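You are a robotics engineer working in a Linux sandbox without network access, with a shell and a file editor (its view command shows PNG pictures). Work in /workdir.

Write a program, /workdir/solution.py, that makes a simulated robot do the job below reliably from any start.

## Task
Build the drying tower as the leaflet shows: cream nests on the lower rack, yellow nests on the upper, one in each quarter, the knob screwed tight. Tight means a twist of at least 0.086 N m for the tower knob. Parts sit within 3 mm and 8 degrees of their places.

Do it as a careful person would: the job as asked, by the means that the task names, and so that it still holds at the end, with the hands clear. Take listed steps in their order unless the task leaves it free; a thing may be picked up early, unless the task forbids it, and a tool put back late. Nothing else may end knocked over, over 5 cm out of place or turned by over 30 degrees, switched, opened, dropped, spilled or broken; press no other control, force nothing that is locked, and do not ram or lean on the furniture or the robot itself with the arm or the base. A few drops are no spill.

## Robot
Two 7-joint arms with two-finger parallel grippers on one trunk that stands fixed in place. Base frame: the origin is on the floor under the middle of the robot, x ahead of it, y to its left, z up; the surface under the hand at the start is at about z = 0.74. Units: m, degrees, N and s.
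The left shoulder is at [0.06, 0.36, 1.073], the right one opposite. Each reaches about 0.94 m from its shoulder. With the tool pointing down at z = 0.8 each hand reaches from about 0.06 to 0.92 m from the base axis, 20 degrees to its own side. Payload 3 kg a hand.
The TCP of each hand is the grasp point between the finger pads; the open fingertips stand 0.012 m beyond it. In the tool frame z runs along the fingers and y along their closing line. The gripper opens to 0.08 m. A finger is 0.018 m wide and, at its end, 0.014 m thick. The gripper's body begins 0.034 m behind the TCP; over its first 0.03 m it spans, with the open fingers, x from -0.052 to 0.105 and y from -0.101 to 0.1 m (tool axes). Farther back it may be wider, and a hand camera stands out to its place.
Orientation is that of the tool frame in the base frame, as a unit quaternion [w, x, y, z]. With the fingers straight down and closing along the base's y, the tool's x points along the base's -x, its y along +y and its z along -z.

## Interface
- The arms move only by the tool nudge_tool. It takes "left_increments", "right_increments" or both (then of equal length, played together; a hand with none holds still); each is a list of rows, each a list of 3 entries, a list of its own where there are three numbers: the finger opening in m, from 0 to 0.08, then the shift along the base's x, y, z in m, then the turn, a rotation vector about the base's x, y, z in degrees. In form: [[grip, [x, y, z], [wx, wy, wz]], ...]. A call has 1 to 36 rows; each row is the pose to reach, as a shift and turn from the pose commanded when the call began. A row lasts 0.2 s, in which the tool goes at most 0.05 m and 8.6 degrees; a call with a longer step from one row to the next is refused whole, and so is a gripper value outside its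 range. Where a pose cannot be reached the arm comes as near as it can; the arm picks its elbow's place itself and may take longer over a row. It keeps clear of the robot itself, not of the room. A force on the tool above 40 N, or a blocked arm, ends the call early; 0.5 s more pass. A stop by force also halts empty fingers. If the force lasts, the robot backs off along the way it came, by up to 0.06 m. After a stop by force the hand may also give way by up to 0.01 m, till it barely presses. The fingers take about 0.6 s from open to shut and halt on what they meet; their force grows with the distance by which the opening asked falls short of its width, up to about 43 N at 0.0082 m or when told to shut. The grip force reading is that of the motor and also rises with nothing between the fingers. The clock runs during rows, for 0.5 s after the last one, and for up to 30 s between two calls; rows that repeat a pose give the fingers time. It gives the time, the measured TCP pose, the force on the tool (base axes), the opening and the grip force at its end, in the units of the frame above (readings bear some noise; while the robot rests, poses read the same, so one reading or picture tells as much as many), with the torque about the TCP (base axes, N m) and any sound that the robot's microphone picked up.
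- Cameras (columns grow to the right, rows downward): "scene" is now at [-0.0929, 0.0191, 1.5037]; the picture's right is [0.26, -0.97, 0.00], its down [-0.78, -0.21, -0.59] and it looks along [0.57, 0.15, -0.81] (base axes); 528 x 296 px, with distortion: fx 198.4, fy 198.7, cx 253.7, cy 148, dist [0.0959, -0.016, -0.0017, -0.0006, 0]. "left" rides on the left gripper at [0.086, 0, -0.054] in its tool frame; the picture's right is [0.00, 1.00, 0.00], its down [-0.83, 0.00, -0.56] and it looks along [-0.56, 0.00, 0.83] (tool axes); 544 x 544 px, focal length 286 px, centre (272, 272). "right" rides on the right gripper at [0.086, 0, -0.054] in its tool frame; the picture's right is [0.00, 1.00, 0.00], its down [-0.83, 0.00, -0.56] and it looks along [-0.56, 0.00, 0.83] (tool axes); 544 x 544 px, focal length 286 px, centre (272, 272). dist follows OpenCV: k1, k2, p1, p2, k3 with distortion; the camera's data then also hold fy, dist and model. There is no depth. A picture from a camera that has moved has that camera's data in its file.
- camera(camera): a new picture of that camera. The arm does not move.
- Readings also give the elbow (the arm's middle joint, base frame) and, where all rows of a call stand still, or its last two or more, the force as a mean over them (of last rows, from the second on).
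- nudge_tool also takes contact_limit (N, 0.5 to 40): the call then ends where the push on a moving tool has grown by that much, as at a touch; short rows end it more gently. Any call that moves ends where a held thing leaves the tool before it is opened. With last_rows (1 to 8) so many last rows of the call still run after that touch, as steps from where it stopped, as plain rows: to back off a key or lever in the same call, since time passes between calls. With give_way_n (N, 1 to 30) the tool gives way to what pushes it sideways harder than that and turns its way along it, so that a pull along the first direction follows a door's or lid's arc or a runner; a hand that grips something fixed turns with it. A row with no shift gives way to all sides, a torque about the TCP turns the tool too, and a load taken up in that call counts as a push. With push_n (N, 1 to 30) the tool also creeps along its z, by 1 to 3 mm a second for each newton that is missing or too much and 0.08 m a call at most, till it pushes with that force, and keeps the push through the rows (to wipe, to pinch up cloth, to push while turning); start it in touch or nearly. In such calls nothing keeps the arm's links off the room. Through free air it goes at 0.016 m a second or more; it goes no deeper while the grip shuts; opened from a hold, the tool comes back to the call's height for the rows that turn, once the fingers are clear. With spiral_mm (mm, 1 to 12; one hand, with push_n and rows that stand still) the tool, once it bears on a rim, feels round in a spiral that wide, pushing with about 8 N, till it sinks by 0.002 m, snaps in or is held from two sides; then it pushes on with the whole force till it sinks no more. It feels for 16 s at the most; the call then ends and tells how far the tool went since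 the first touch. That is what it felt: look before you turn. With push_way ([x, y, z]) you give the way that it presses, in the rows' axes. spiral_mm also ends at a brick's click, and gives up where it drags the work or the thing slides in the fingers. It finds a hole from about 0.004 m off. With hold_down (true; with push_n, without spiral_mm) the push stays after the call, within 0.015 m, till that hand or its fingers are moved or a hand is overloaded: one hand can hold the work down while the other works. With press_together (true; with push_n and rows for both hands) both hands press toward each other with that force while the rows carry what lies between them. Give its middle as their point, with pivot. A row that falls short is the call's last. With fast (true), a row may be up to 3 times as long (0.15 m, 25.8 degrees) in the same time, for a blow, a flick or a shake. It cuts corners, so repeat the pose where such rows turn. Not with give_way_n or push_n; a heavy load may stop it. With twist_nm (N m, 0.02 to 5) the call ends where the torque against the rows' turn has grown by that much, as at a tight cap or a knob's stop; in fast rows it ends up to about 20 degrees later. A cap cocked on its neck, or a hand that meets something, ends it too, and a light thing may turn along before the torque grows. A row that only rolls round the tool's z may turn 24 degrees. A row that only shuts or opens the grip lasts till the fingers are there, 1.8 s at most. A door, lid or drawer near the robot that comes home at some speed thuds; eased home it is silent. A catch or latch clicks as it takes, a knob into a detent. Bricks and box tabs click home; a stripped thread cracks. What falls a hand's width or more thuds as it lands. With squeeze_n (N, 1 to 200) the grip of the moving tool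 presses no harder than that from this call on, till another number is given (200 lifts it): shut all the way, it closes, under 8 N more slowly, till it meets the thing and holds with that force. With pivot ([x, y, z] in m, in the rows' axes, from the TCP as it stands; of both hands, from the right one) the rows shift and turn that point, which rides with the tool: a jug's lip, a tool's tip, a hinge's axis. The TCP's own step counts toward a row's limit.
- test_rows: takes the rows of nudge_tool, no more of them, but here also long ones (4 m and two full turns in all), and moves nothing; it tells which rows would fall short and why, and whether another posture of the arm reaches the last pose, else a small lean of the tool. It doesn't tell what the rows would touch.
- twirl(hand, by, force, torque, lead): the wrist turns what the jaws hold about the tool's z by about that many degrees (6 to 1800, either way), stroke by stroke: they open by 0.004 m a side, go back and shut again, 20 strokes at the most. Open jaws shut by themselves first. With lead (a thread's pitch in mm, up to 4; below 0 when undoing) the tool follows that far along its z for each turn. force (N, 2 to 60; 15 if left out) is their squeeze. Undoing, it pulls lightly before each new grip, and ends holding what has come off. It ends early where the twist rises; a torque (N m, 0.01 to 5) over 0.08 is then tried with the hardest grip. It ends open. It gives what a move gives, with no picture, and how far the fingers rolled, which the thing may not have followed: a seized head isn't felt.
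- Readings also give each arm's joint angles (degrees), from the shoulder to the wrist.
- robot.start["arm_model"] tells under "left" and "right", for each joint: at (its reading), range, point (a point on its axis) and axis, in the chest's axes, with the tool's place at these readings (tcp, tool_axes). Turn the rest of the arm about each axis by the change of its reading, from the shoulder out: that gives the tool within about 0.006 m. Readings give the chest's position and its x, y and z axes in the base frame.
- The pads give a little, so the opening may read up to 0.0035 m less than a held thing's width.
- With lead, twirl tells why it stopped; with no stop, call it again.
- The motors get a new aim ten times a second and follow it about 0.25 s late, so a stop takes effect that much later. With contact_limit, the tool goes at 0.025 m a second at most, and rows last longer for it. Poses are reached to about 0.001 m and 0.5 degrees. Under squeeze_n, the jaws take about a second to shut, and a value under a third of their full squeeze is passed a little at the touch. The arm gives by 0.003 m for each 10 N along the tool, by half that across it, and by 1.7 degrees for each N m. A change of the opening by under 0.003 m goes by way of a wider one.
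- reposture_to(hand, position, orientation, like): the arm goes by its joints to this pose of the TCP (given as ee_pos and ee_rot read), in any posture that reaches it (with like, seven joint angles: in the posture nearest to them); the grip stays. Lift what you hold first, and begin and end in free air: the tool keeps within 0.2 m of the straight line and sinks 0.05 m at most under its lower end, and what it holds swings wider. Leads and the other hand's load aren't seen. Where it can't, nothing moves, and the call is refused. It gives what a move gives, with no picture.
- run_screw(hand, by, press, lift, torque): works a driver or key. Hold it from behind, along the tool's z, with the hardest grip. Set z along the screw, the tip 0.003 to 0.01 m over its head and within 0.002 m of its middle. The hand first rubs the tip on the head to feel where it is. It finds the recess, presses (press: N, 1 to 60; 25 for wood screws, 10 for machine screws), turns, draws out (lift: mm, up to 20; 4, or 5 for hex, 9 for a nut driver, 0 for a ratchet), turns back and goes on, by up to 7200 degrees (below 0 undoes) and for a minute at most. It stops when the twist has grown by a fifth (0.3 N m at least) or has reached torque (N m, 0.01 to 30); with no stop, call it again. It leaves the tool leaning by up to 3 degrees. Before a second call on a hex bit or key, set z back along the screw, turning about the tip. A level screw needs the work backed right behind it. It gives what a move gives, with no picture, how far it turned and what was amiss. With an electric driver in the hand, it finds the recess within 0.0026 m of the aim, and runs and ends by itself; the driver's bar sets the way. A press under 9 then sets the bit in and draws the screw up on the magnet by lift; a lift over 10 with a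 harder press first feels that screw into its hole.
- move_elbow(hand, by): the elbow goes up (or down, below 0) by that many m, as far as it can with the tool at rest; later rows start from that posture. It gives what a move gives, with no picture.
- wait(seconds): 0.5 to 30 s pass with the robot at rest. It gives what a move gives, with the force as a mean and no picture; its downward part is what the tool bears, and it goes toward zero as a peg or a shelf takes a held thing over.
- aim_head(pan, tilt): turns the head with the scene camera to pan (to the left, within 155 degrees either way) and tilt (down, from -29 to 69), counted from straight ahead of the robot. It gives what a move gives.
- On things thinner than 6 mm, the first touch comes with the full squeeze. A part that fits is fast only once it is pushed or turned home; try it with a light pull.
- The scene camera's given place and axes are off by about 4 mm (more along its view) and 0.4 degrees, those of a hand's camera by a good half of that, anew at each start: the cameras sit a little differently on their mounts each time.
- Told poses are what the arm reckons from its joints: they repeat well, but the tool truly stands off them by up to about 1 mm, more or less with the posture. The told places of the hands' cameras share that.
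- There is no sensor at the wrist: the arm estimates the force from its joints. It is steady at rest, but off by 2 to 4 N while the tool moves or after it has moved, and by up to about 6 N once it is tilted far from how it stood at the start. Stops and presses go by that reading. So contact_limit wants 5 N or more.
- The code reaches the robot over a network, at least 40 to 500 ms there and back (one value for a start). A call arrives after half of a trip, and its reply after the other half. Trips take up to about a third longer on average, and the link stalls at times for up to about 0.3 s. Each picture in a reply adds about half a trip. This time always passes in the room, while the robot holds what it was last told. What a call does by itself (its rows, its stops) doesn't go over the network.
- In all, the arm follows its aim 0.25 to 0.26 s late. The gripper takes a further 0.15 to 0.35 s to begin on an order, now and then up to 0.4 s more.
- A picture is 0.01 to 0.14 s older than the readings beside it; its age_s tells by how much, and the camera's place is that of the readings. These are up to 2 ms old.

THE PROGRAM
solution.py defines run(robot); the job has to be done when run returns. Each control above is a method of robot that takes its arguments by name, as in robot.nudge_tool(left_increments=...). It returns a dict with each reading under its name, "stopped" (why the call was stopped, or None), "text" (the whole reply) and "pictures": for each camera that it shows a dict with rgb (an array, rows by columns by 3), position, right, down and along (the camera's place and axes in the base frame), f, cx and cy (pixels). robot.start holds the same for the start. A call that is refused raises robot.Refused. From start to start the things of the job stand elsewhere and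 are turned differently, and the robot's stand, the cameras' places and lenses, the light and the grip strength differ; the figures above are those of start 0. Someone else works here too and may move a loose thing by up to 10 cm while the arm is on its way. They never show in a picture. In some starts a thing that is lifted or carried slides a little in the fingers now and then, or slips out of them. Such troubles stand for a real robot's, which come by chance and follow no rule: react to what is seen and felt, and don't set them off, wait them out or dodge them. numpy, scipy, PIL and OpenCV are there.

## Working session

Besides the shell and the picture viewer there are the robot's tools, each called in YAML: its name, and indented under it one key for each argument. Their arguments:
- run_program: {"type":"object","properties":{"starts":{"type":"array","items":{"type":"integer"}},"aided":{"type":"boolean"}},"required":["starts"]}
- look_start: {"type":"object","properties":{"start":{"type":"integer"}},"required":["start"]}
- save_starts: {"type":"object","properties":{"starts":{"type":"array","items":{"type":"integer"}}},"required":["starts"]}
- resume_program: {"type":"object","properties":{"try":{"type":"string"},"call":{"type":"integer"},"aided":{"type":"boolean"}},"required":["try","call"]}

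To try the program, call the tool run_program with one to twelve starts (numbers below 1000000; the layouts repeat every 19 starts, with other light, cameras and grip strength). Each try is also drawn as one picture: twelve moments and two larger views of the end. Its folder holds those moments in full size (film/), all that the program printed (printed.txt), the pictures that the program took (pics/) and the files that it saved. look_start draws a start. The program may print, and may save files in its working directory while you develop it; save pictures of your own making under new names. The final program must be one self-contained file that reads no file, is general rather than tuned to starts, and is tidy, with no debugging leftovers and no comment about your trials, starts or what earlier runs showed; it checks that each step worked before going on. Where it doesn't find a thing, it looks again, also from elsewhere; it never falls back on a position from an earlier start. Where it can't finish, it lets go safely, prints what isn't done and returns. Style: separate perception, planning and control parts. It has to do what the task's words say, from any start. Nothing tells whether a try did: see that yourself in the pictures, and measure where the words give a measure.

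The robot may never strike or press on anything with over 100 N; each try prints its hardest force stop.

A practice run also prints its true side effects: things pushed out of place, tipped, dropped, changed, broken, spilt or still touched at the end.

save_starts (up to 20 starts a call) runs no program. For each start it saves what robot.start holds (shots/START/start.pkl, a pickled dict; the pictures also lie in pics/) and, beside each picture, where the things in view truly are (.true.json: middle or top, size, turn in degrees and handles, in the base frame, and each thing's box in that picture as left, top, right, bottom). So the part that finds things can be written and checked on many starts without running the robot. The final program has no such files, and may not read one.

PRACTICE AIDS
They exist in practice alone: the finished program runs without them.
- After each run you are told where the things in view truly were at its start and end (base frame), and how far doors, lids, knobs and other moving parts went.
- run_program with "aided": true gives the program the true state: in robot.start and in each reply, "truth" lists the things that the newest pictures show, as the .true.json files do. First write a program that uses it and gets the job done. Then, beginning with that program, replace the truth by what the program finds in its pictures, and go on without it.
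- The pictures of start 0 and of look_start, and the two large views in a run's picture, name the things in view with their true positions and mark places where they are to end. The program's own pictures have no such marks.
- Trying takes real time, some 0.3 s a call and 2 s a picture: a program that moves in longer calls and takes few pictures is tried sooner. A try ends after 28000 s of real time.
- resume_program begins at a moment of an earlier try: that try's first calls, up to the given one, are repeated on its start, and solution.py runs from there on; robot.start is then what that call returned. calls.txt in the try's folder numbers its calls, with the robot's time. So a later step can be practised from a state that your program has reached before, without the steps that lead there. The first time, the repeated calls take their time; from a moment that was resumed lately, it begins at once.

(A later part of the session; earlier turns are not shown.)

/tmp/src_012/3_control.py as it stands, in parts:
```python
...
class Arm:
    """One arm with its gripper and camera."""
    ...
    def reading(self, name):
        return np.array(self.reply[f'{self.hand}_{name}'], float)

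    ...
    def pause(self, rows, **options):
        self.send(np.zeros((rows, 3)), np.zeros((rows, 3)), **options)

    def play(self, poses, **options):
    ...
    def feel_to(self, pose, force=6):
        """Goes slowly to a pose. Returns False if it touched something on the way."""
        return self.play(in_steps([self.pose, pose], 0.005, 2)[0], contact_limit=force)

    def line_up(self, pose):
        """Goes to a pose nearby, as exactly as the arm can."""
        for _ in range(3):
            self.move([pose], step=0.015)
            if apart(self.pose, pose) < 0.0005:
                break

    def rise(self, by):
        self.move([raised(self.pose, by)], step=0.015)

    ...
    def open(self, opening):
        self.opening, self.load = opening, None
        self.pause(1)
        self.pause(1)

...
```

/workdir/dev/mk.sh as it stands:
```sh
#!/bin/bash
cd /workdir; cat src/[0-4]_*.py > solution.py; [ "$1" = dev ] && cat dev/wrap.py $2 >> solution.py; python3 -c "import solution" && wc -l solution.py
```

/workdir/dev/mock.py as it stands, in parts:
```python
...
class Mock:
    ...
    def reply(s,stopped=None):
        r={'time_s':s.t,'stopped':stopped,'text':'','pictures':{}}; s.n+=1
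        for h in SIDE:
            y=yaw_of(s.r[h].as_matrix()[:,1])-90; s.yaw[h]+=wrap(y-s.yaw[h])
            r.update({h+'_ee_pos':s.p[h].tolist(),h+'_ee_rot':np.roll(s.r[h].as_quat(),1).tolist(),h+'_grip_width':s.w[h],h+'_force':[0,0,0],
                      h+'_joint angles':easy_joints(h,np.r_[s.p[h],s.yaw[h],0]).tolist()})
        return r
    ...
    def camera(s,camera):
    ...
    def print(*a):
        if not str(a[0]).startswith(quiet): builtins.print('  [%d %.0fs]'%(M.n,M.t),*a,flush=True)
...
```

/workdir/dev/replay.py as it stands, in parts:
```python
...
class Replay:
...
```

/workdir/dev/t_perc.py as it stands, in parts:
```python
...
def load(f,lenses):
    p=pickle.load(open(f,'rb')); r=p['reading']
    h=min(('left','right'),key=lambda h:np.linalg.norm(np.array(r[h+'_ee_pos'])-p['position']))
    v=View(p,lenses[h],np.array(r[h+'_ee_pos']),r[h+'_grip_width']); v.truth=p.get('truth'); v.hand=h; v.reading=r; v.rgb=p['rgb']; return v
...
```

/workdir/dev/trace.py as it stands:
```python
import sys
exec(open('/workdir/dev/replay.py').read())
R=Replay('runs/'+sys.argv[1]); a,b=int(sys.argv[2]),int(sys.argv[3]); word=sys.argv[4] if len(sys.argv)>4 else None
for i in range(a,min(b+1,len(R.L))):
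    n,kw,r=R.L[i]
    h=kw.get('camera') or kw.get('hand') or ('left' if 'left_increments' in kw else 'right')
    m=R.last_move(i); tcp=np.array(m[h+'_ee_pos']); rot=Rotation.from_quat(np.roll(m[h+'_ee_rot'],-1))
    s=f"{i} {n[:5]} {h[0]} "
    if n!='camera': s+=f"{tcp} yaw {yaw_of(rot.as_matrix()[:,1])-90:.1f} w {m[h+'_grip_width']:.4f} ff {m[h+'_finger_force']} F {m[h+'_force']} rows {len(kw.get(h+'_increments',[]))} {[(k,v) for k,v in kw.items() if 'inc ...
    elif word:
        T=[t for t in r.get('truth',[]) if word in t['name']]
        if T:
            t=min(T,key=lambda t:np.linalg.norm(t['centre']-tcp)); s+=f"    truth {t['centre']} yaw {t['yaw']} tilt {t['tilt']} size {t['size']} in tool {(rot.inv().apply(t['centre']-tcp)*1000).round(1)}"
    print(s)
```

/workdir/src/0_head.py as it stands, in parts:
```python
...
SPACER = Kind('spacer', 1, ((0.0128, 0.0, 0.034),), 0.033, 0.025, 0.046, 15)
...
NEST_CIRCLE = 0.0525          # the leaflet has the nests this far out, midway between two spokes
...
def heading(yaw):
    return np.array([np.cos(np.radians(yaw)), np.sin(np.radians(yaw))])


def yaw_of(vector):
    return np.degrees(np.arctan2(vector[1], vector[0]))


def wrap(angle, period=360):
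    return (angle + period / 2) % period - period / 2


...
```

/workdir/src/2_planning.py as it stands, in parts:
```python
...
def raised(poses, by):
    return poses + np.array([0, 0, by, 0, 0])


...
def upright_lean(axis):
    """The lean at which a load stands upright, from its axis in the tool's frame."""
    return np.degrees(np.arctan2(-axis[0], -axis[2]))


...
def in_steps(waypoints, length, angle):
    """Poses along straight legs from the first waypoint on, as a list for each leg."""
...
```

```bash
cd /workdir && cat > /tmp/d1.py <<'EOF'
import sys; sys.argv=['x']
exec(open('/workdir/dev/mockdrop.py').read().split("for a in sys.argv")[0])
_rg=righting_grasp
def righting_grasp(world,f,hand):
    o=_rg(world,f,hand); builtins.print('RG',hand,o); return o
_rp=resting_place
def resting_place(world,hand,load,*a):
    o=_rp(world,hand,load,*a); builtins.print('RP',hand,load.axis,load.pos,upright_lean(load.axis),o); return o
_d=Mock.drop
def drop(s,h):
    p=s.held[h][0]
    if p.kind is SPACER: builtins.print('drop tilt',p.tilt,p.span)
    _d(s,h)
Mock.drop=drop
sys.argv=['x','0:spacer:lie']
exec('for a in sys.argv'+open('/workdir/dev/mockdrop.py').read().split("for a in sys.argv")[1])
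EOF
export OMP_NUM_THREADS=1 OPENBLAS_NUM_THREADS=1; python3 /tmp/d1.py | cut -c1-250
```

```text
== 0:spacer:lie
   DROP [0.485  0.209  0.7528] [-0.65 -0.76  0.  ]
  [140 249s] Trouble: the spacer slipped out of the fingers.
  [157 285s] fallen spacer [0.485 0.209 0.754] (array([0.485 , 0.209 , 0.7528]), array([-0.65, -0.76,  0.  ]))
RG left Option(cost=np.float64(5.781462303611148), hand='left', pose=array([   0.48989981,    0.21467595,    0.75548063, -130.75723063,
          0.        ]), gap=np.float64(0.004980632234491966))
RG right None
  [157 285s] Moving a spacer aside.
RP left [ 9.99999785e-01 -2.22044605e-16  6.56503620e-04] [-0.02449999  0.          0.00267768] -90.03761488935419 Option(cost=np.float64(1.8687444155795603), hand='left', pose=array([  0.54505775,   0.27425984,   0.76897339,  30.        ,
       -56.        ]), gap=np.float64(0.021395738689296673))
drop tilt 145.99994793336307 (np.float64(0.7380235044702136), np.float64(0.780526122274951))
  [174 318s] Trouble: the spacer does not stand where it was set down.
  [189 352s] fallen spacer [0.547 0.276 0.758] (array([0.5468, 0.2753, 0.7528]), array([0.87, 0.5 , 0.  ]))
RG left Option(cost=np.float64(2.5803262083848475), hand='left', pose=array([   0.55325471,    0.27901707,    0.75847475, -149.93141814,
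         22.        ]), gap=np.float64(0.013865736960692376))
RG right None
  [189 352s] Moving a spacer aside.
RP left [ 9.26851623e-01  3.19189120e-16 -3.75427847e-01] [-0.02058192  0.          0.01445989] -67.94924114701887 Option(cost=np.float64(1.5796114353519897), hand='left', pose=array([  0.57044967,   0.29516367,   0.76779923,  20.        ,
       -56.        ]), gap=np.float64(0.03485204729788764))
drop tilt 12.000082634911141 (np.float64(0.7379696846805257), np.float64(0.7765492683099053))
drop tilt 0.0 (np.float64(0.7889999999999999), np.float64(0.823))
  [349 799s] The tower is built and its knob is tight.
0 13 ('nests max 1.6', [('foo', 0.74), ('rac', 0.818), ('rac', 0.764), ('spa', 0.784), ('kno', 0.838)]) 70s
```

```bash
cd /workdir && python3 dev/trace.py 012_start7 305 324 knob | cut -c1-250; grep -h "knob went" runs/*/log.txt | cut -c1-80
```

```text
305 camer r     truth [0.421, -0.234, 0.757] yaw -95.0 tilt 0 size [0.034, 0.034, 0.034] in tool [ 0.   1.4 58.5]
306 nudge r [ 0.422  -0.234   0.8006] yaw 69.8 w 0.0541 ff 0.0 F [-1.1, 0.9, 0.7] rows 3 [] 
307 nudge r [ 0.4221 -0.2335  0.766 ] yaw 69.8 w 0.0541 ff 0.1 F [0.3, 1.7, 0.4] rows 7 [('contact_limit', 6)] 
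308 camer r     truth [0.421, -0.234, 0.757] yaw -95.0 tilt 0 size [0.034, 0.034, 0.034] in tool [0.8 0.9 9. ]
309 nudge r [ 0.4221 -0.2335  0.7661] yaw 69.8 w 0.0333 ff 13.1 F [-0.5, 1.6, 0.8] rows 1 [('squeeze_n', 15)] 
310 nudge r [ 0.4221 -0.2335  0.7661] yaw 69.8 w 0.0333 ff 13.5 F [-0.8, 1.5, 1.0] rows 2 [] 
311 nudge r [ 0.4219 -0.2341  0.8164] yaw 69.8 w 0.0333 ff 13.6 F [-0.1, 0.6, 0.3] rows 6 [] 
312 nudge r [ 0.6318 -0.0801  0.8967] yaw 70.3 w 0.0333 ff 13.4 F [0.0, -0.5, 0.3] rows 14 [] 
313 camer r     truth [0.632, -0.081, 0.887] yaw -95.0 tilt 0 size [0.034, 0.034, 0.034] in tool [ 0.8 -0.5  9.7]
314 nudge r [ 0.6323 -0.0811  0.8828] yaw 70.2 w 0.0333 ff 13.2 F [-0.7, 0.5, 0.8] rows 3 [] 
315 nudge r [ 0.632  -0.0796  0.8766] yaw 69.6 w 0.0333 ff 13.1 F [-2.6, 0.1, 1.1] rows 3 [('contact_limit', 5)] stopped in row 3 (right hand): the force on the tool changed
316 nudge r [ 0.632  -0.0796  0.8766] yaw 69.6 w 0.0333 ff 13.4 F [-2.3, 0.3, 1.1] rows 3 [] 
317 twirl r [ 0.6307 -0.0812  0.872 ] yaw -100.3 w 0.0515 ff 0.1 F [0.3, 2.4, 0.3] rows 0 [('hand', 'right'), ('by', 1080), ('force', 15), ('torque', 0.14), ('lead', 1.25)] 
318 twirl r [ 0.6309 -0.081   0.8692] yaw -100.8 w 0.0512 ff 0.1 F [0.1, 0.0, 1.0] rows 0 [('hand', 'right'), ('by', 1080), ('force', 15), ('torque', 0.14), ('lead', 1.25)] 
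319 twirl r [ 0.6306 -0.0811  0.8684] yaw 64.9 w 0.0512 ff 0.0 F [0.8, 1.6, 1.2] rows 0 [('hand', 'right'), ('by', 1080), ('force', 15), ('torque', 0.14), ('lead', 1.25)] the twist at the wrist rose to the torque asked for
320 nudge r [ 0.6306 -0.081   0.8684] yaw 64.9 w 0.0541 ff 0.0 F [1.3, 1.6, 0.8] rows 1 [] 
321 nudge r [ 0.6306 -0.0811  0.8684] yaw 64.9 w 0.0541 ff 0.0 F [0.9, 1.5, 0.5] rows 1 [] 
322 nudge r [ 0.6299 -0.0808  0.9181] yaw 64.9 w 0.0541 ff 0.1 F [-0.1, 1.9, 0.8] rows 6 [] 
323 camer r     truth [0.63, -0.081, 0.855] yaw 74.0 tilt 0 size [0.034, 0.034, 0.034] in tool [ 0.4  0.1 63.1]
324 nudge r [ 0.3807 -0.4406  1.0598] yaw 0.1 w 0.0541 ff 0.0 F [0.0, 0.8, 2.0] rows 19 [] 
[333 593s] The knob went 7.1 mm down the rod.
[335 669s] The knob went 5.9 mm down the rod.
[338 702s] The knob went 2.0 mm down the rod.
[438 912s] The knob went 1.7 mm down the rod.
[311 605s] The knob went 1.9 mm down the rod.
[364 777s] The knob went 1.7 mm down the rod.
[319 611s] The knob went 5.3 mm down the rod.
[316 586s] The knob went 0.5 mm down the rod.
```

```bash
cd /workdir && cat > /tmp/x_knob.py <<'EOF'
def _run(robot):
    arm = Arm(robot, 'right'); arm.opening = 0.0
    base = np.array([0.6305, -0.0805, 0.8771, 70.2, 0])
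    def truth():
        r = robot.camera(camera='right')
        return [(t['name'][6:10], t['centre'], t['tilt']) for t in r['truth'] if 'knob' in t['name'] or 'foot' in t['name']]
    for d in [(0,0),(1,0),(2,0),(3,0),(4,0),(-1,0),(-2,0),(-3,0),(-4,0),(0,1),(0,2),(0,3),(0,-1),(0,-2),(0,-3),(0,0)]:
        pose = base + np.r_[np.array(d) / 1000, 0, 0, 0]
        arm.line_up(raised(pose, 0.005))
        ended = arm.feel_to(raised(pose, -0.009), force=5)
        arm.pause(2)
        print(d, ended, ((arm.pose - base)[:3] * 1000).round(1), arm.reading('force'), arm.width, truth())
        arm.rise(pose[2] + 0.005 - arm.pose[2])
EOF
dev/mk.sh dev /tmp/x_knob.py; cat runs/012_start7/calls.txt | sed -n 310,318p | cut -c1-150
```

```text
1839 solution.py
310 576.8 s nudge_tool
311 578.6 s nudge_tool
312 582.0 s nudge_tool
313 582.1 s camera
314 583.6 s nudge_tool
315 584.8 s nudge_tool
316 586.0 s nudge_tool
317 654.4 s twirl
318 720.8 s twirl
```

resume_program:
  try: "012_start7"
  call: 312
  aided: true

```text
start 7: the program ran to its end; ended at 670 s after 88 calls; force stops 0; side effects: ds knob is still touched; picture: runs/013_start7/film.png
truly, at the start (base frame, m): tower foot middle [0.642, -0.087, 0.796], turned 98.0 degrees; pink mesh rack middle [0.416, 0.223, 0.75], turned -93.0 degrees; cream steamed nest middle [0.505, 0.031, 0.748], turned 106.0 degrees; cream steamed nest middle [0.46, -0.053, 0.748], turned -34.0 degrees; cream steamed nest middle [0.527, -0.341, 0.748], turned -123.0 degrees; cream steamed nest middle [0.69, -0.28, 0.748], turned -153.0 degrees; pink mesh rack middle [0.653, 0.142, 0.75], turned -90.0 degrees; yellow steamed nest middle [0.362, -0.039, 0.748], turned 133.0 degrees; yellow steamed nest middle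 [0.438, -0.384, 0.748], turned 166.0 degrees; yellow steamed nest middle [0.609, -0.356, 0.748], turned 179.0 degrees; yellow steamed nest middle [0.501, -0.227, 0.748], turned 149.0 degrees; bamboo spacer middle [0.376, 0.036, 0.757], turned -107.0 degrees; tower knob middle [0.421, -0.234, 0.757], turned -95.0 degrees; ribbed sleeve middle [0.55, 0.43, 0.759], turned -90.0 degrees; lid middle [0.638, -0.75, 0.888], turned -90.0 degrees; slotted ribbon die middle [0.44, 0.43, 0.747], turned -60.0 degrees
truly, at the end (base frame, m): tower foot middle [0.623, -0.081, 0.796], turned 98.0 degrees; pink mesh rack middle [0.623, -0.081, 0.828], turned -90.0 degrees; cream steamed nest middle [0.591, -0.119, 0.776], turned 11.0 degrees; cream steamed nest middle [0.654, -0.045, 0.776], turned 1.0 degrees; cream steamed nest middle [0.592, -0.044, 0.776], turned -148.0 degrees; cream steamed nest middle [0.654, -0.118, 0.776], turned -179.0 degrees; pink mesh rack middle [0.624, -0.082, 0.774], turned -90.0 degrees; yellow steamed nest middle [0.585, -0.118, 0.83], turned 123.0 degrees; yellow steamed nest middle [0.657, -0.119, 0.83], turned -179.0 degrees; yellow steamed nest middle [0.656, -0.046, 0.83], turned -176.0 degrees; yellow steamed nest middle [0.583, -0.043, 0.83], turned 93.0 degrees; bamboo spacer middle [0.623, -0.081, 0.801], turned -108.0 degrees; tower knob middle [0.63, -0.081, 0.873], turned -97.0 degrees; leaflet middle [0.879, -0.094, 0.873], turned -88.0 degrees; slotted ribbon die middle [0.44, 0.43, 0.747], turned -60.0 degrees; brass noodle die middle [0.4, 0.51, 0.747], turned -90.0 degrees
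troubles 0 | [87 668s] (0, 0) False [0.  0.1 0.1] [0.6 1.5 1.7] 0.0333 [('foot', [0.623, -0.081, 0.796], 0), ('knob', [0.63, -0.081, 0.868], 4)] | cpu 1
```

```bash
cd /workdir && grep -v STOPPED runs/013_start7/log.txt | cut -c1-250; python3 dev/trace.py 012_start7 313 323 foot | grep camer | cut -c1-200
```

```text
[4 586s] (0, 0) False [ 0.1  0.2 -5.4] [-2.5 -0.4  0.9] 0.0333 [('foot', [0.63, -0.081, 0.796], 0), ('knob', [0.63, -0.081, 0.862], 0)]
[9 591s] (1, 0) False [ 0.8  0.3 -1.2] [-0.6  0.7  0.6] 0.0333 [('foot', [0.629, -0.081, 0.796], 0), ('knob', [0.631, -0.081, 0.867], 2)]
[16 598s] (2, 0) False [ 1.9  0.3 -0.2] [-2.2  1.2  2.1] 0.0333 [('foot', [0.629, -0.081, 0.796], 0), ('knob', [0.632, -0.081, 0.868], 3)]
[21 603s] (3, 0) False [3.5 0.2 0.4] [-2.   0.7  1.8] 0.0333 [('foot', [0.629, -0.081, 0.796], 0), ('knob', [0.634, -0.081, 0.868], 2)]
[26 607s] (4, 0) False [ 4.1 -0.3  0.3] [-0.5  2.1  1. ] 0.0333 [('foot', [0.629, -0.081, 0.796], 0), ('knob', [0.634, -0.081, 0.868], 3)]
[33 615s] (-1, 0) False [-0.9 -0.2 -1.6] [-0.3  1.5 -0.6] 0.0333 [('foot', [0.629, -0.082, 0.796], 0), ('knob', [0.629, -0.081, 0.866], 0)]
[38 620s] (-2, 0) False [-1.5 -0.8 -5.3] [ 0.  -0.5  0.4] 0.0333 [('foot', [0.628, -0.082, 0.796], 0), ('knob', [0.629, -0.082, 0.862], 0)]
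[45 627s] (-3, 0) False [-3.7  0.  -5.4] [-0.3  2.   2.1] 0.0333 [('foot', [0.627, -0.081, 0.796], 0), ('knob', [0.627, -0.081, 0.862], 0)]
[51 633s] (-4, 0) False [-4.5 -0.2 -5.4] [-0.2  0.9  1.3] 0.0333 [('foot', [0.626, -0.081, 0.796], 0), ('knob', [0.626, -0.081, 0.862], 0)]
[56 638s] (0, 1) False [0.3 1.  0.4] [-1.8  1.5  0.7] 0.0333 [('foot', [0.623, -0.081, 0.796], 0), ('knob', [0.631, -0.08, 0.868], 1)]
[61 643s] (0, 2) False [0.1 2.5 0.4] [-0.8  1.8  0.9] 0.0333 [('foot', [0.623, -0.081, 0.796], 0), ('knob', [0.63, -0.079, 0.868], 2)]
[66 648s] (0, 3) False [0.2 2.8 0.1] [0.3 1.7 0.2] 0.0333 [('foot', [0.623, -0.081, 0.796], 0), ('knob', [0.63, -0.078, 0.868], 3)]
[71 652s] (0, -1) False [ 0.5 -1.   0.3] [-1.2  1.9 -0.1] 0.0333 [('foot', [0.623, -0.081, 0.796], 0), ('knob', [0.631, -0.082, 0.868], 4)]
[76 657s] (0, -2) False [ 0.1 -1.9  0.1] [0.3 1.2 0.8] 0.0333 [('foot', [0.623, -0.081, 0.796], 0), ('knob', [0.63, -0.083, 0.868], 4)]
[81 662s] (0, -3) False [-0.7 -2.8  0.3] [-1.9  0.7  2.2] 0.0333 [('foot', [0.623, -0.081, 0.796], 0), ('knob', [0.629, -0.084, 0.869], 4)]
[87 668s] (0, 0) False [0.  0.1 0.1] [0.6 1.5 1.7] 0.0333 [('foot', [0.623, -0.081, 0.796], 0), ('knob', [0.63, -0.081, 0.868], 4)]
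313 camer r     truth [0.63, -0.081, 0.796] yaw 98.0 tilt 0 size [0.14, 0.14, 0.111] in tool [  1.2   1.4 100.7]
323 camer r     truth [0.63, -0.081, 0.796] yaw 98.0 tilt 0 size [0.14, 0.14, 0.111] in tool [  0.6   0.4 122.1]
```

```bash
cd /workdir && cat > /tmp/x_knob.py <<'EOF'
def _run(robot):
    arm = Arm(robot, 'right'); arm.opening = 0.0
    base = np.array([0.6305, -0.0805, 0.8771, 70.2, 0])
    def truth():
        r = robot.camera(camera='right')
        return [(t['name'][6:10], t['centre'], t['tilt']) for t in r['truth'] if 'knob' in t['name'] or 'foot' in t['name']]
    for d in [(2,0),(0,2),(-2,0),(0,-2),(3,0),(0,3),(-3,0),(0,-3),(3,3),(-3,-3)]:
        foot = [t for t in truth() if t[0] == 'foot'][0][1]
        base[:2] = np.array(foot[:2]) + [0.0003, 0.0003]
        pose = base + np.r_[np.array(d) / 1000, 0, 0, 0]
        arm.line_up(raised(pose, 0.003))
        ended = arm.play(in_steps([arm.pose, raised(pose, -0.009)], 0.0015, 2)[0], contact_limit=5)
        print(d, ended, ((arm.pose - base)[:3] * 1000).round(1), arm.reading('force'), arm.width, truth())
        if arm.pose[2] > base[2] - 0.004:
            arm.pause(3, push_n=5, spiral_mm=4)
            print('    spiral', ((arm.pose - base)[:3] * 1000).round(1), arm.reading('force'), arm.width, truth(), arm.reply['text'][:400].replace('\n', ' '))
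        arm.rise(pose[2] + 0.006 - arm.pose[2])
EOF
dev/mk.sh dev /tmp/x_knob.py
```

```text
1843 solution.py
```

resume_program:
  try: "012_start7"
  call: 312
  aided: true

```text
start 7: the program ran to its end; ended at 702 s after 79 calls; force stops 0; side effects: ds knob is still touched; picture: runs/014_start7/film.png
truly, at the start (base frame, m): tower foot middle [0.642, -0.087, 0.796], turned 98.0 degrees; pink mesh rack middle [0.416, 0.223, 0.75], turned -93.0 degrees; cream steamed nest middle [0.505, 0.031, 0.748], turned 106.0 degrees; cream steamed nest middle [0.46, -0.053, 0.748], turned -34.0 degrees; cream steamed nest middle [0.527, -0.341, 0.748], turned -123.0 degrees; cream steamed nest middle [0.69, -0.28, 0.748], turned -153.0 degrees; pink mesh rack middle [0.653, 0.142, 0.75], turned -90.0 degrees; yellow steamed nest middle [0.362, -0.039, 0.748], turned 133.0 degrees; yellow steamed nest middle [0.438, -0.384, 0.748], turned 166.0 degrees; yellow steamed nest middle [0.609, -0.356, 0.748], turned 179.0 degrees; yellow steamed nest middle [0.501, -0.227, 0.748], turned 149.0 degrees; bamboo spacer middle [0.376, 0.036, 0.757], turned -107.0 degrees; tower knob middle [0.421, -0.234, 0.757], turned -95.0 degrees; ribbed sleeve middle [0.55, 0.43, 0.759], turned -90.0 degrees; lid middle [0.638, -0.75, 0.888], turned -90.0 degrees; slotted ribbon die middle [0.44, 0.43, 0.747], turned -60.0 degrees
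truly, at the end (base frame, m): tower foot middle [0.628, -0.068, 0.796], turned 95.0 degrees; pink mesh rack middle [0.629, -0.068, 0.828], turned -94.0 degrees; cream steamed nest middle [0.659, -0.033, 0.776], turned -2.0 degrees; cream steamed nest middle [0.602, -0.027, 0.776], turned -152.0 degrees; pink mesh rack middle [0.628, -0.068, 0.774], turned -93.0 degrees; yellow steamed nest middle [0.593, -0.098, 0.83], turned 120.0 degrees; yellow steamed nest middle [0.661, -0.103, 0.83], turned 177.0 degrees; yellow steamed nest middle [0.67, -0.031, 0.83], turned 179.0 degrees; yellow steamed nest middle [0.599, -0.024, 0.83], turned 88.0 degrees; tower knob middle [0.629, -0.067, 0.875], turned -100.0 degrees; leaflet middle [0.879, -0.094, 0.873], turned -88.0 degrees; slotted ribbon die middle [0.44, 0.43, 0.747], turned -60.0 degrees; brass noodle die middle [0.4, 0.51, 0.747], turned -90.0 degrees; ribbed sleeve middle [0.55, 0.43, 0.759], turned -90.0 degrees; lock ring middle [0.4, 0.6, 0.748], turned -90.0 degrees; pipe barrel middle [0.62, 0.52, 0.792], turned -90.0 degrees
troubles 0 | [78 701s]     spiral [-0.4 -0.2 -6.9] [-0.6  2.   3.3] 0.0333 [('foot', [0.629, -0.067, 0.796], 0), ('knob', [0.629, -0.067, 0.862], 0)] time_s: 700.7 | cpu 1
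```

```bash
cd /workdir && cat runs/014_start7/log.txt | cut -c1-420
```

```text
[4 585s] (2, 0) False [ 1.9  0.4 -0.4] [-1.8  0.6  0.8] 0.0333 [('foot', [0.63, -0.081, 0.796], 0), ('knob', [0.632, -0.081, 0.867], 0)]
[6 598s]     spiral [-2.3  8.6 -5.8] [-5.5 -2.4  9.5] 0.0333 [('foot', [0.628, -0.073, 0.796], 0), ('knob', [0.628, -0.073, 0.862], 0)] time_s: 597.8 left_ee_pos: [0.3799, 0.4393, 1.0598] left_ee_rot: [0.0, 0.002, 1.0, -0.003] left_force: [0.3, -1.8, 0.7] left_mean force: [0.1, -1.04, 0.41] left_moment: [0.14, -0.01, -0.13] left_grip_width: 0.0595 left_finger_force: 0.0 left_joint angles: [-14.2, -39.4, 0.1, 156.7, 0
[13 605s] (0, 2) False [-0.1  1.  -6.1] [-0.2  0.3 -0.1] 0.0333 [('foot', [0.629, -0.073, 0.796], 0), ('knob', [0.629, -0.073, 0.862], 0)]
[20 612s] (-2, 0) False [-1.5  0.3 -1.8] [0.2 1.8 1.3] 0.0333 [('foot', [0.628, -0.072, 0.796], 0), ('knob', [0.626, -0.072, 0.866], 1)]
[21 620s] STOPPED nudge_tool stopped in row 3 (right hand): it sank and bears again, or is held from two sides; the commanded pose is now the measured one
[22 620s]     spiral [-0.6  3.2 -6.5] [ 0.7 -0.9  2.5] 0.0333 [('foot', [0.627, -0.069, 0.796], 0), ('knob', [0.627, -0.069, 0.862], 0)] time_s: 620.4 left_ee_pos: [0.3803, 0.4393, 1.0597] left_ee_rot: [0.0, 0.002, 1.0, -0.003] left_force: [-0.3, -1.3, 0.4] left_mean force: [0.36, -0.9, 0.32] left_moment: [-0.01, 0.02, -0.1] left_grip_width: 0.0595 left_finger_force: 0.1 left_joint angles: [-14.2, -39.4, 0.1, 156.7, 
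[29 627s] (0, -2) False [ 0.8 -2.4 -0.5] [-0.1  1.6  0.6] 0.0333 [('foot', [0.626, -0.068, 0.796], 0), ('knob', [0.627, -0.071, 0.868], 1)]
[30 630s] STOPPED nudge_tool stopped in row 3 (right hand): it sank and bears again, or is held from two sides; the commanded pose is now the measured one
[31 630s]     spiral [-0.3 -0.5 -6.2] [-1.3  1.   1.5] 0.0333 [('foot', [0.626, -0.069, 0.796], 0), ('knob', [0.626, -0.069, 0.862], 0)] time_s: 630.5 left_ee_pos: [0.3801, 0.4394, 1.0597] left_ee_rot: [0.0, 0.002, 1.0, -0.003] left_force: [1.0, -2.1, -0.4] left_mean force: [0.6, -1.07, 0.42] left_moment: [0.06, -0.02, -0.17] left_grip_width: 0.0595 left_finger_force: 0.1 left_joint angles: [-14.2, -39.4, 0.1, 156.7,
[38 637s] (3, 0) False [ 3.2  0.3 -0.5] [-1.5  1.1  1.7] 0.0333 [('foot', [0.626, -0.069, 0.796], 0), ('knob', [0.629, -0.069, 0.868], 0)]
[39 641s] STOPPED nudge_tool stopped in row 3 (right hand): it sank and bears again, or is held from two sides; the commanded pose is now the measured one
[40 641s]     spiral [ 0.3  0.4 -6.3] [0.4 1.3 1.7] 0.0333 [('foot', [0.626, -0.069, 0.796], 0), ('knob', [0.626, -0.069, 0.862], 0)] time_s: 641.0 left_ee_pos: [0.3802, 0.4393, 1.0597] left_ee_rot: [0.0, 0.002, 1.0, -0.003] left_force: [0.2, -0.9, -0.4] left_mean force: [0.41, -1.08, 0.09] left_moment: [-0.04, -0.14, -0.12] left_grip_width: 0.0595 left_finger_force: 0.0 left_joint angles: [-14.2, -39.4, 0.1, 156.7, 
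[47 648s] (0, 3) False [ 0.5  2.5 -1.9] [0.4 0.7 0.6] 0.0333 [('foot', [0.626, -0.07, 0.796], 0), ('knob', [0.626, -0.068, 0.867], 0)]
[48 656s] STOPPED nudge_tool stopped in row 3 (right hand): it sank and bears again, or is held from two sides; the commanded pose is now the measured one
[49 656s]     spiral [-0.2  5.3 -6.5] [0.9 0.8 1.4] 0.0333 [('foot', [0.625, -0.066, 0.796], 0), ('knob', [0.625, -0.066, 0.862], 0)] time_s: 655.7 left_ee_pos: [0.3803, 0.4393, 1.0597] left_ee_rot: [0.0, 0.002, 1.0, -0.003] left_force: [-0.5, -0.2, 0.4] left_mean force: [0.33, -0.83, 0.33] left_moment: [-0.17, -0.03, -0.17] left_grip_width: 0.0595 left_finger_force: 0.0 left_joint angles: [-14.2, -39.4, 0.1, 156.7, 
[55 662s] (-3, 0) False [-1.7  0.3 -2.3] [-0.9  0.4  1.7] 0.0333 [('foot', [0.626, -0.065, 0.796], 0), ('knob', [0.624, -0.065, 0.867], 1)]
[56 672s] STOPPED nudge_tool stopped in row 3 (right hand): it sank and bears again, or is held from two sides; the commanded pose is now the measured one
[57 672s]     spiral [-0.5  0.  -6.8] [-3.  -0.7  3.3] 0.0333 [('foot', [0.625, -0.066, 0.796], 0), ('knob', [0.625, -0.066, 0.862], 0)] time_s: 671.8 left_ee_pos: [0.3801, 0.4393, 1.0598] left_ee_rot: [0.0, 0.002, 1.0, -0.003] left_force: [0.4, -0.9, 1.0] left_mean force: [0.31, -1.33, -0.06] left_moment: [-0.09, -0.03, -0.19] left_grip_width: 0.0595 left_finger_force: 0.0 left_joint angles: [-14.2, -39.4, 0.1, 156.
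[62 676s] (0, -3) False [-0.1 -3.2 -0.8] [-0.6  1.1  1.2] 0.0333 [('foot', [0.629, -0.065, 0.796], 0), ('knob', [0.628, -0.069, 0.868], 0)]
[63 681s] STOPPED nudge_tool stopped in row 3 (right hand): it sank and bears again, or is held from two sides; the commanded pose is now the measured one
[64 681s]     spiral [ 0.4  0.3 -6.6] [0.9 1.  3.4] 0.0333 [('foot', [0.629, -0.066, 0.796], 0), ('knob', [0.629, -0.066, 0.862], 0)] time_s: 680.8 left_ee_pos: [0.3801, 0.4394, 1.0597] left_ee_rot: [0.0, 0.002, 1.0, -0.003] left_force: [0.8, -0.4, -0.1] left_mean force: [-0.14, -1.06, -0.08] left_moment: [-0.01, -0.11, -0.15] left_grip_width: 0.0595 left_finger_force: 0.1 left_joint angles: [-14.2, -39.4, 0.1, 156.7
[69 685s] (3, 3) False [ 3.7  2.6 -0.7] [1.  1.1 2.8] 0.0333 [('foot', [0.631, -0.066, 0.796], 0), ('knob', [0.634, -0.064, 0.868], 0)]
[70 691s] STOPPED nudge_tool stopped in row 3 (right hand): it sank and bears again, or is held from two sides; the commanded pose is now the measured one
[71 691s]     spiral [ 0.   0.5 -6.9] [-1.1  2.5  0.8] 0.0333 [('foot', [0.631, -0.066, 0.796], 0), ('knob', [0.631, -0.066, 0.862], 0)] time_s: 690.6 left_ee_pos: [0.3802, 0.4393, 1.0597] left_ee_rot: [0.0, 0.002, 1.0, -0.003] left_force: [0.7, -1.6, -0.1] left_mean force: [0.49, -1.04, 0.1] left_moment: [0.1, -0.09, -0.16] left_grip_width: 0.0595 left_finger_force: 0.1 left_joint angles: [-14.1, -39.4, 0.1, 156.7, 
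[76 695s] (-3, -3) False [-3.1 -2.8 -0.9] [-2.7  1.   1. ] 0.0333 [('foot', [0.629, -0.066, 0.796], 0), ('knob', [0.626, -0.07, 0.868], 0)]
[77 701s] STOPPED nudge_tool stopped in row 3 (right hand): it sank and bears again, or is held from two sides; the commanded pose is now the measured one
[78 701s]     spiral [-0.4 -0.2 -6.9] [-0.6  2.   3.3] 0.0333 [('foot', [0.629, -0.067, 0.796], 0), ('knob', [0.629, -0.067, 0.862], 0)] time_s: 700.7 left_ee_pos: [0.3802, 0.4394, 1.0597] left_ee_rot: [0.0, 0.002, 1.0, -0.003] left_force: [-0.5, 0.1, -0.4] left_mean force: [0.0, -1.36, -0.01] left_moment: [-0.19, -0.14, -0.15] left_grip_width: 0.0595 left_finger_force: 0.0 left_joint angles: [-14.2, -39.4, 0.1, 156.
```

```bash
cd /workdir && cat > dev/nests.py <<'EOF'
"""nests.py RUN: true nest errors against their rack, whenever they change."""
import sys
exec(open('/workdir/dev/replay.py').read())
for run in sys.argv[1:]:
    R=Replay('/workdir/runs/'+run); last={}; print(run); racks={}
    for i,(n,kw,r) in enumerate(R.L):
        if n!='camera' and i: continue
        T=r.get('truth') or []
        foot=[t for t in T if 'foot' in t['name']]
        for t in T:
            if 'pink mesh' in t['name'] and round(t['centre'][2],3) in(.773,.774,.775,.827,.828,.829): racks[t['centre'][2]>.8]=t
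        out=[]
        for t in T:
            if 'steamed' in t['name'] and t['centre'][2]>.77:
                k=racks.get(t['centre'][2]>.8)
                if not k: continue
                d=np.array(t['centre'][:2])-k['centre'][:2]
                if np.hypot(*d)>.08 or abs(t['centre'][2]-k['centre'][2]-.002)>.004: continue
                a=yaw_of(d); a+=wrap(k['yaw']+45-a,90); e=(d-NEST_CIRCLE*heading(a))*1000; key=(t['name'][0],round(wrap(a-k['yaw'])))
                if key not in last or np.hypot(*(e-last[key]))>1.6: out.append((key,e.round(1).tolist())); last[key]=e
        if out: print(' ',i,out)
EOF
python3 dev/nests.py 012_start7 013_start7 014_start7
```

```text
012_start7
  91 [(('c', 135), [-0.1, -1.1])]
  113 [(('c', -135), [0.1, 0.9])]
  134 [(('c', 45), [-0.1, 0.1])]
  157 [(('c', -45), [-0.9, 0.1])]
  218 [(('y', -45), [0.1, -1.9])]
  239 [(('y', -45), [0.1, 1.1])]
  260 [(('y', 135), [0.9, -0.1])]
  282 [(('y', -135), [0.1, 1.9])]
  303 [(('y', 45), [0.9, 0.1])]
013_start7
  0 [(('c', -45), [-0.9, 0.1]), (('c', 135), [-0.1, -1.1]), (('c', -135), [0.1, 0.9]), (('c', 45), [-0.1, 0.1]), (('y', -45), [0.1, 1.1]), (('y', 45), [0.9, 0.1]), (('y', 135), [0.9, -0.1]), (('y', -135), [0.1, 1.9])]
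  45 [(('c', -45), [0.8, -0.5])]
  51 [(('c', -45), [4.8, -0.5]), (('c', 135), [-5.8, -0.5]), (('c', -135), [4.5, 0.2]), (('c', 45), [-5.5, 0.8]), (('y', -45), [-2.9, 1.1]), (('y', 45), [-4.1, -0.9]), (('y', 135), [-4.1, -2.1]), (('y', -135), [-3.9, 1.9])]
  56 [(('c', 45), [-7.1, 1.1]), (('y', -45), [-0.9, 0.1])]
014_start7
  0 [(('c', -45), [-0.9, 0.1]), (('c', 135), [-0.1, -1.1]), (('c', -135), [0.1, 0.9]), (('c', 45), [-0.1, 0.1]), (('y', -45), [0.1, 1.1]), (('y', 45), [0.9, 0.1]), (('y', 135), [0.9, -0.1]), (('y', -135), [0.1, 1.9])]
  8 [(('c', -45), [0.8, 0.5]), (('y', -45), [-0.2, -0.5])]
  42 [(('c', -45), [6.4, -0.2]), (('c', 135), [-4.4, 0.2]), (('c', -135), [5.8, 0.6]), (('y', -45), [1.4, -0.2]), (('y', -135), [1.8, 0.6])]
  51 [(('c', -45), [8.0, 0.1]), (('y', -45), [3.6, -0.6]), (('y', 45), [-1.4, 1.6]), (('y', 135), [-1.6, -0.4]), (('y', -135), [5.4, 0.4])]
  59 [(('c', -45), [9.6, 0.4]), (('c', -135), [9.4, 1.4]), (('y', -45), [7.6, 2.4]), (('y', 45), [3.6, 1.6]), (('y', 135), [7.4, 0.6]), (('y', -135), [8.4, 2.4])]
  66 [(('y', -45), [10.6, 3.4]), (('y', 45), [5.6, 2.6])]
  73 [(('c', -45), [8.0, 2.1]), (('c', 135), [-8.0, 0.9]), (('c', -135), [9.1, 3.0]), (('y', -45), [5.6, 4.4]), (('y', 45), [-0.4, 4.6]), (('y', 135), [3.4, 3.6]), (('y', -135), [6.4, 4.4])]
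```

```bash
cd /workdir && grep -h "went" runs/0{09,10,11,12}*/log.txt | grep -v knob | sed 's/.*The //; s/ mm down.*//' | sort | uniq -c | awk '{printf "%s x%s %s; ", $2,$1,$4}'; echo; grep -h -i "missed\|not seated" runs/*/log.txt | cut -c1-120
```

```text
rack x1 17.2; rack x1 17.4; rack x1 17.7; rack x1 32.8; rack x2 32.9; rack x2 33.0; rack x1 33.2; rack x1 33.3; rack x1 33.5; rack x1 47.8; rack x1 48.2; rack x2 48.3; rack x1 48.4; rack x1 48.8; rack x1 48.9; rack x1 49.0; rack x2 49.1; rack x2 49.2; rack x2 49.3; rack x1 49.4; rack x2 49.6; rack x2 49.8; rack x1 52.8; rack x1 53.9; spacer x1 16.2; spacer x1 16.5; spacer x2 16.8; spacer x1 17.3; spacer x1 2.0; spacer x1 3.1; spacer x1 35.1; spacer x1 38.9; spacer x1 61.5; spacer x1 62.1; spacer x1 62.5; spacer x1 64.6; 
[171 332s] Trouble: the spacer missed the rod.
[228 507s] Trouble: the spacer missed the rod.
[55 136s] Trouble: the rack is not seated.
```

```bash
cd /workdir && python3 dev/nests.py 012_start{1,3,11,13,16,18} | cut -c1-200
```

```text
012_start1
  91 [(('c', -135), [-0.9, -0.1])]
  115 [(('c', 45), [-0.1, 1.1])]
  135 [(('c', -45), [0.1, 0.1])]
  159 [(('c', 135), [-1.1, -0.1])]
  255 [(('y', 45), [-2.9, 0.9])]
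  276 [(('y', -45), [-1.1, 0.9])]
  296 [(('y', -135), [-0.1, 0.1])]
  315 [(('y', 135), [-0.9, -0.9])]
  533 [(('c', -135), [0.8, -0.4]), (('c', 135), [0.6, -0.8]), (('y', 45), [-1.2, 1.6])]
012_start3
  75 [(('c', -135), [-0.9, -0.1])]
  96 [(('c', 135), [0.9, -0.1])]
  115 [(('c', 45), [-1.1, -0.9])]
  135 [(('c', -45), [-0.9, -0.9])]
  156 [(('c', -45), [1.1, 0.1])]
  222 [(('y', 135), [1.9, -1.1])]
  242 [(('y', 135), [-0.1, -0.1])]
  260 [(('y', -135), [0.1, 0.9])]
  281 [(('y', 45), [-1.1, -0.9])]
  303 [(('y', -45), [0.1, -0.9])]
012_start11
  73 [(('c', 45), [-0.5, -1.8])]
  96 [(('c', 135), [1.8, 0.5])]
  115 [(('c', -45), [0.2, 0.5])]
  137 [(('c', -135), [-0.5, -0.2])]
  234 [(('y', -45), [-1.5, 1.2])]
  257 [(('y', -45), [0.5, -0.8])]
  279 [(('y', -135), [0.2, 1.5])]
  303 [(('y', 45), [1.8, 1.5])]
  323 [(('y', 135), [0.5, 0.8])]
  345 [(('c', -135), [1.1, 0.1])]
012_start13
  73 [(('c', -135), [0.1, -0.1])]
  92 [(('c', 135), [-0.1, -2.1])]
  192 [(('c', 45), [0.9, 0.1])]
  214 [(('c', -45), [1.1, 0.1])]
  361 [(('y', -135), [1.1, 0.9])]
  382 [(('y', 135), [0.9, -1.1])]
  404 [(('y', -45), [1.1, 0.1])]
  423 [(('y', 45), [0.9, 1.1])]
012_start16
  73 [(('c', -45), [-1.1, 1.9])]
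  94 [(('c', 45), [0.1, 0.9])]
  116 [(('c', -135), [0.9, 0.1])]
  137 [(('c', 135), [0.1, 2.1])]
  159 [(('c', 135), [-0.9, 0.1])]
  236 [(('y', 45), [-1.1, 0.9])]
  257 [(('y', 135), [1.1, -0.1])]
  275 [(('y', -45), [0.9, 1.1])]
  296 [(('y', -135), [-0.9, 0.1])]
  318 [(('c', -45), [-0.4, 0.2])]
012_start18
  95 [(('c', 45), [1.1, -0.1])]
  114 [(('c', -45), [1.9, -0.1])]
  136 [(('c', -135), [0.9, 0.1])]
  155 [(('c', 135), [1.1, 0.1])]
  276 [(('y', 135), [0.9, -0.1])]
  299 [(('y', 45), [0.9, -0.9])]
  323 [(('y', -135), [-0.9, 1.9])]
  348 [(('y', -45), [0.1, 1.1])]
  371 [(('y', -45), [1.9, -0.4])]
```

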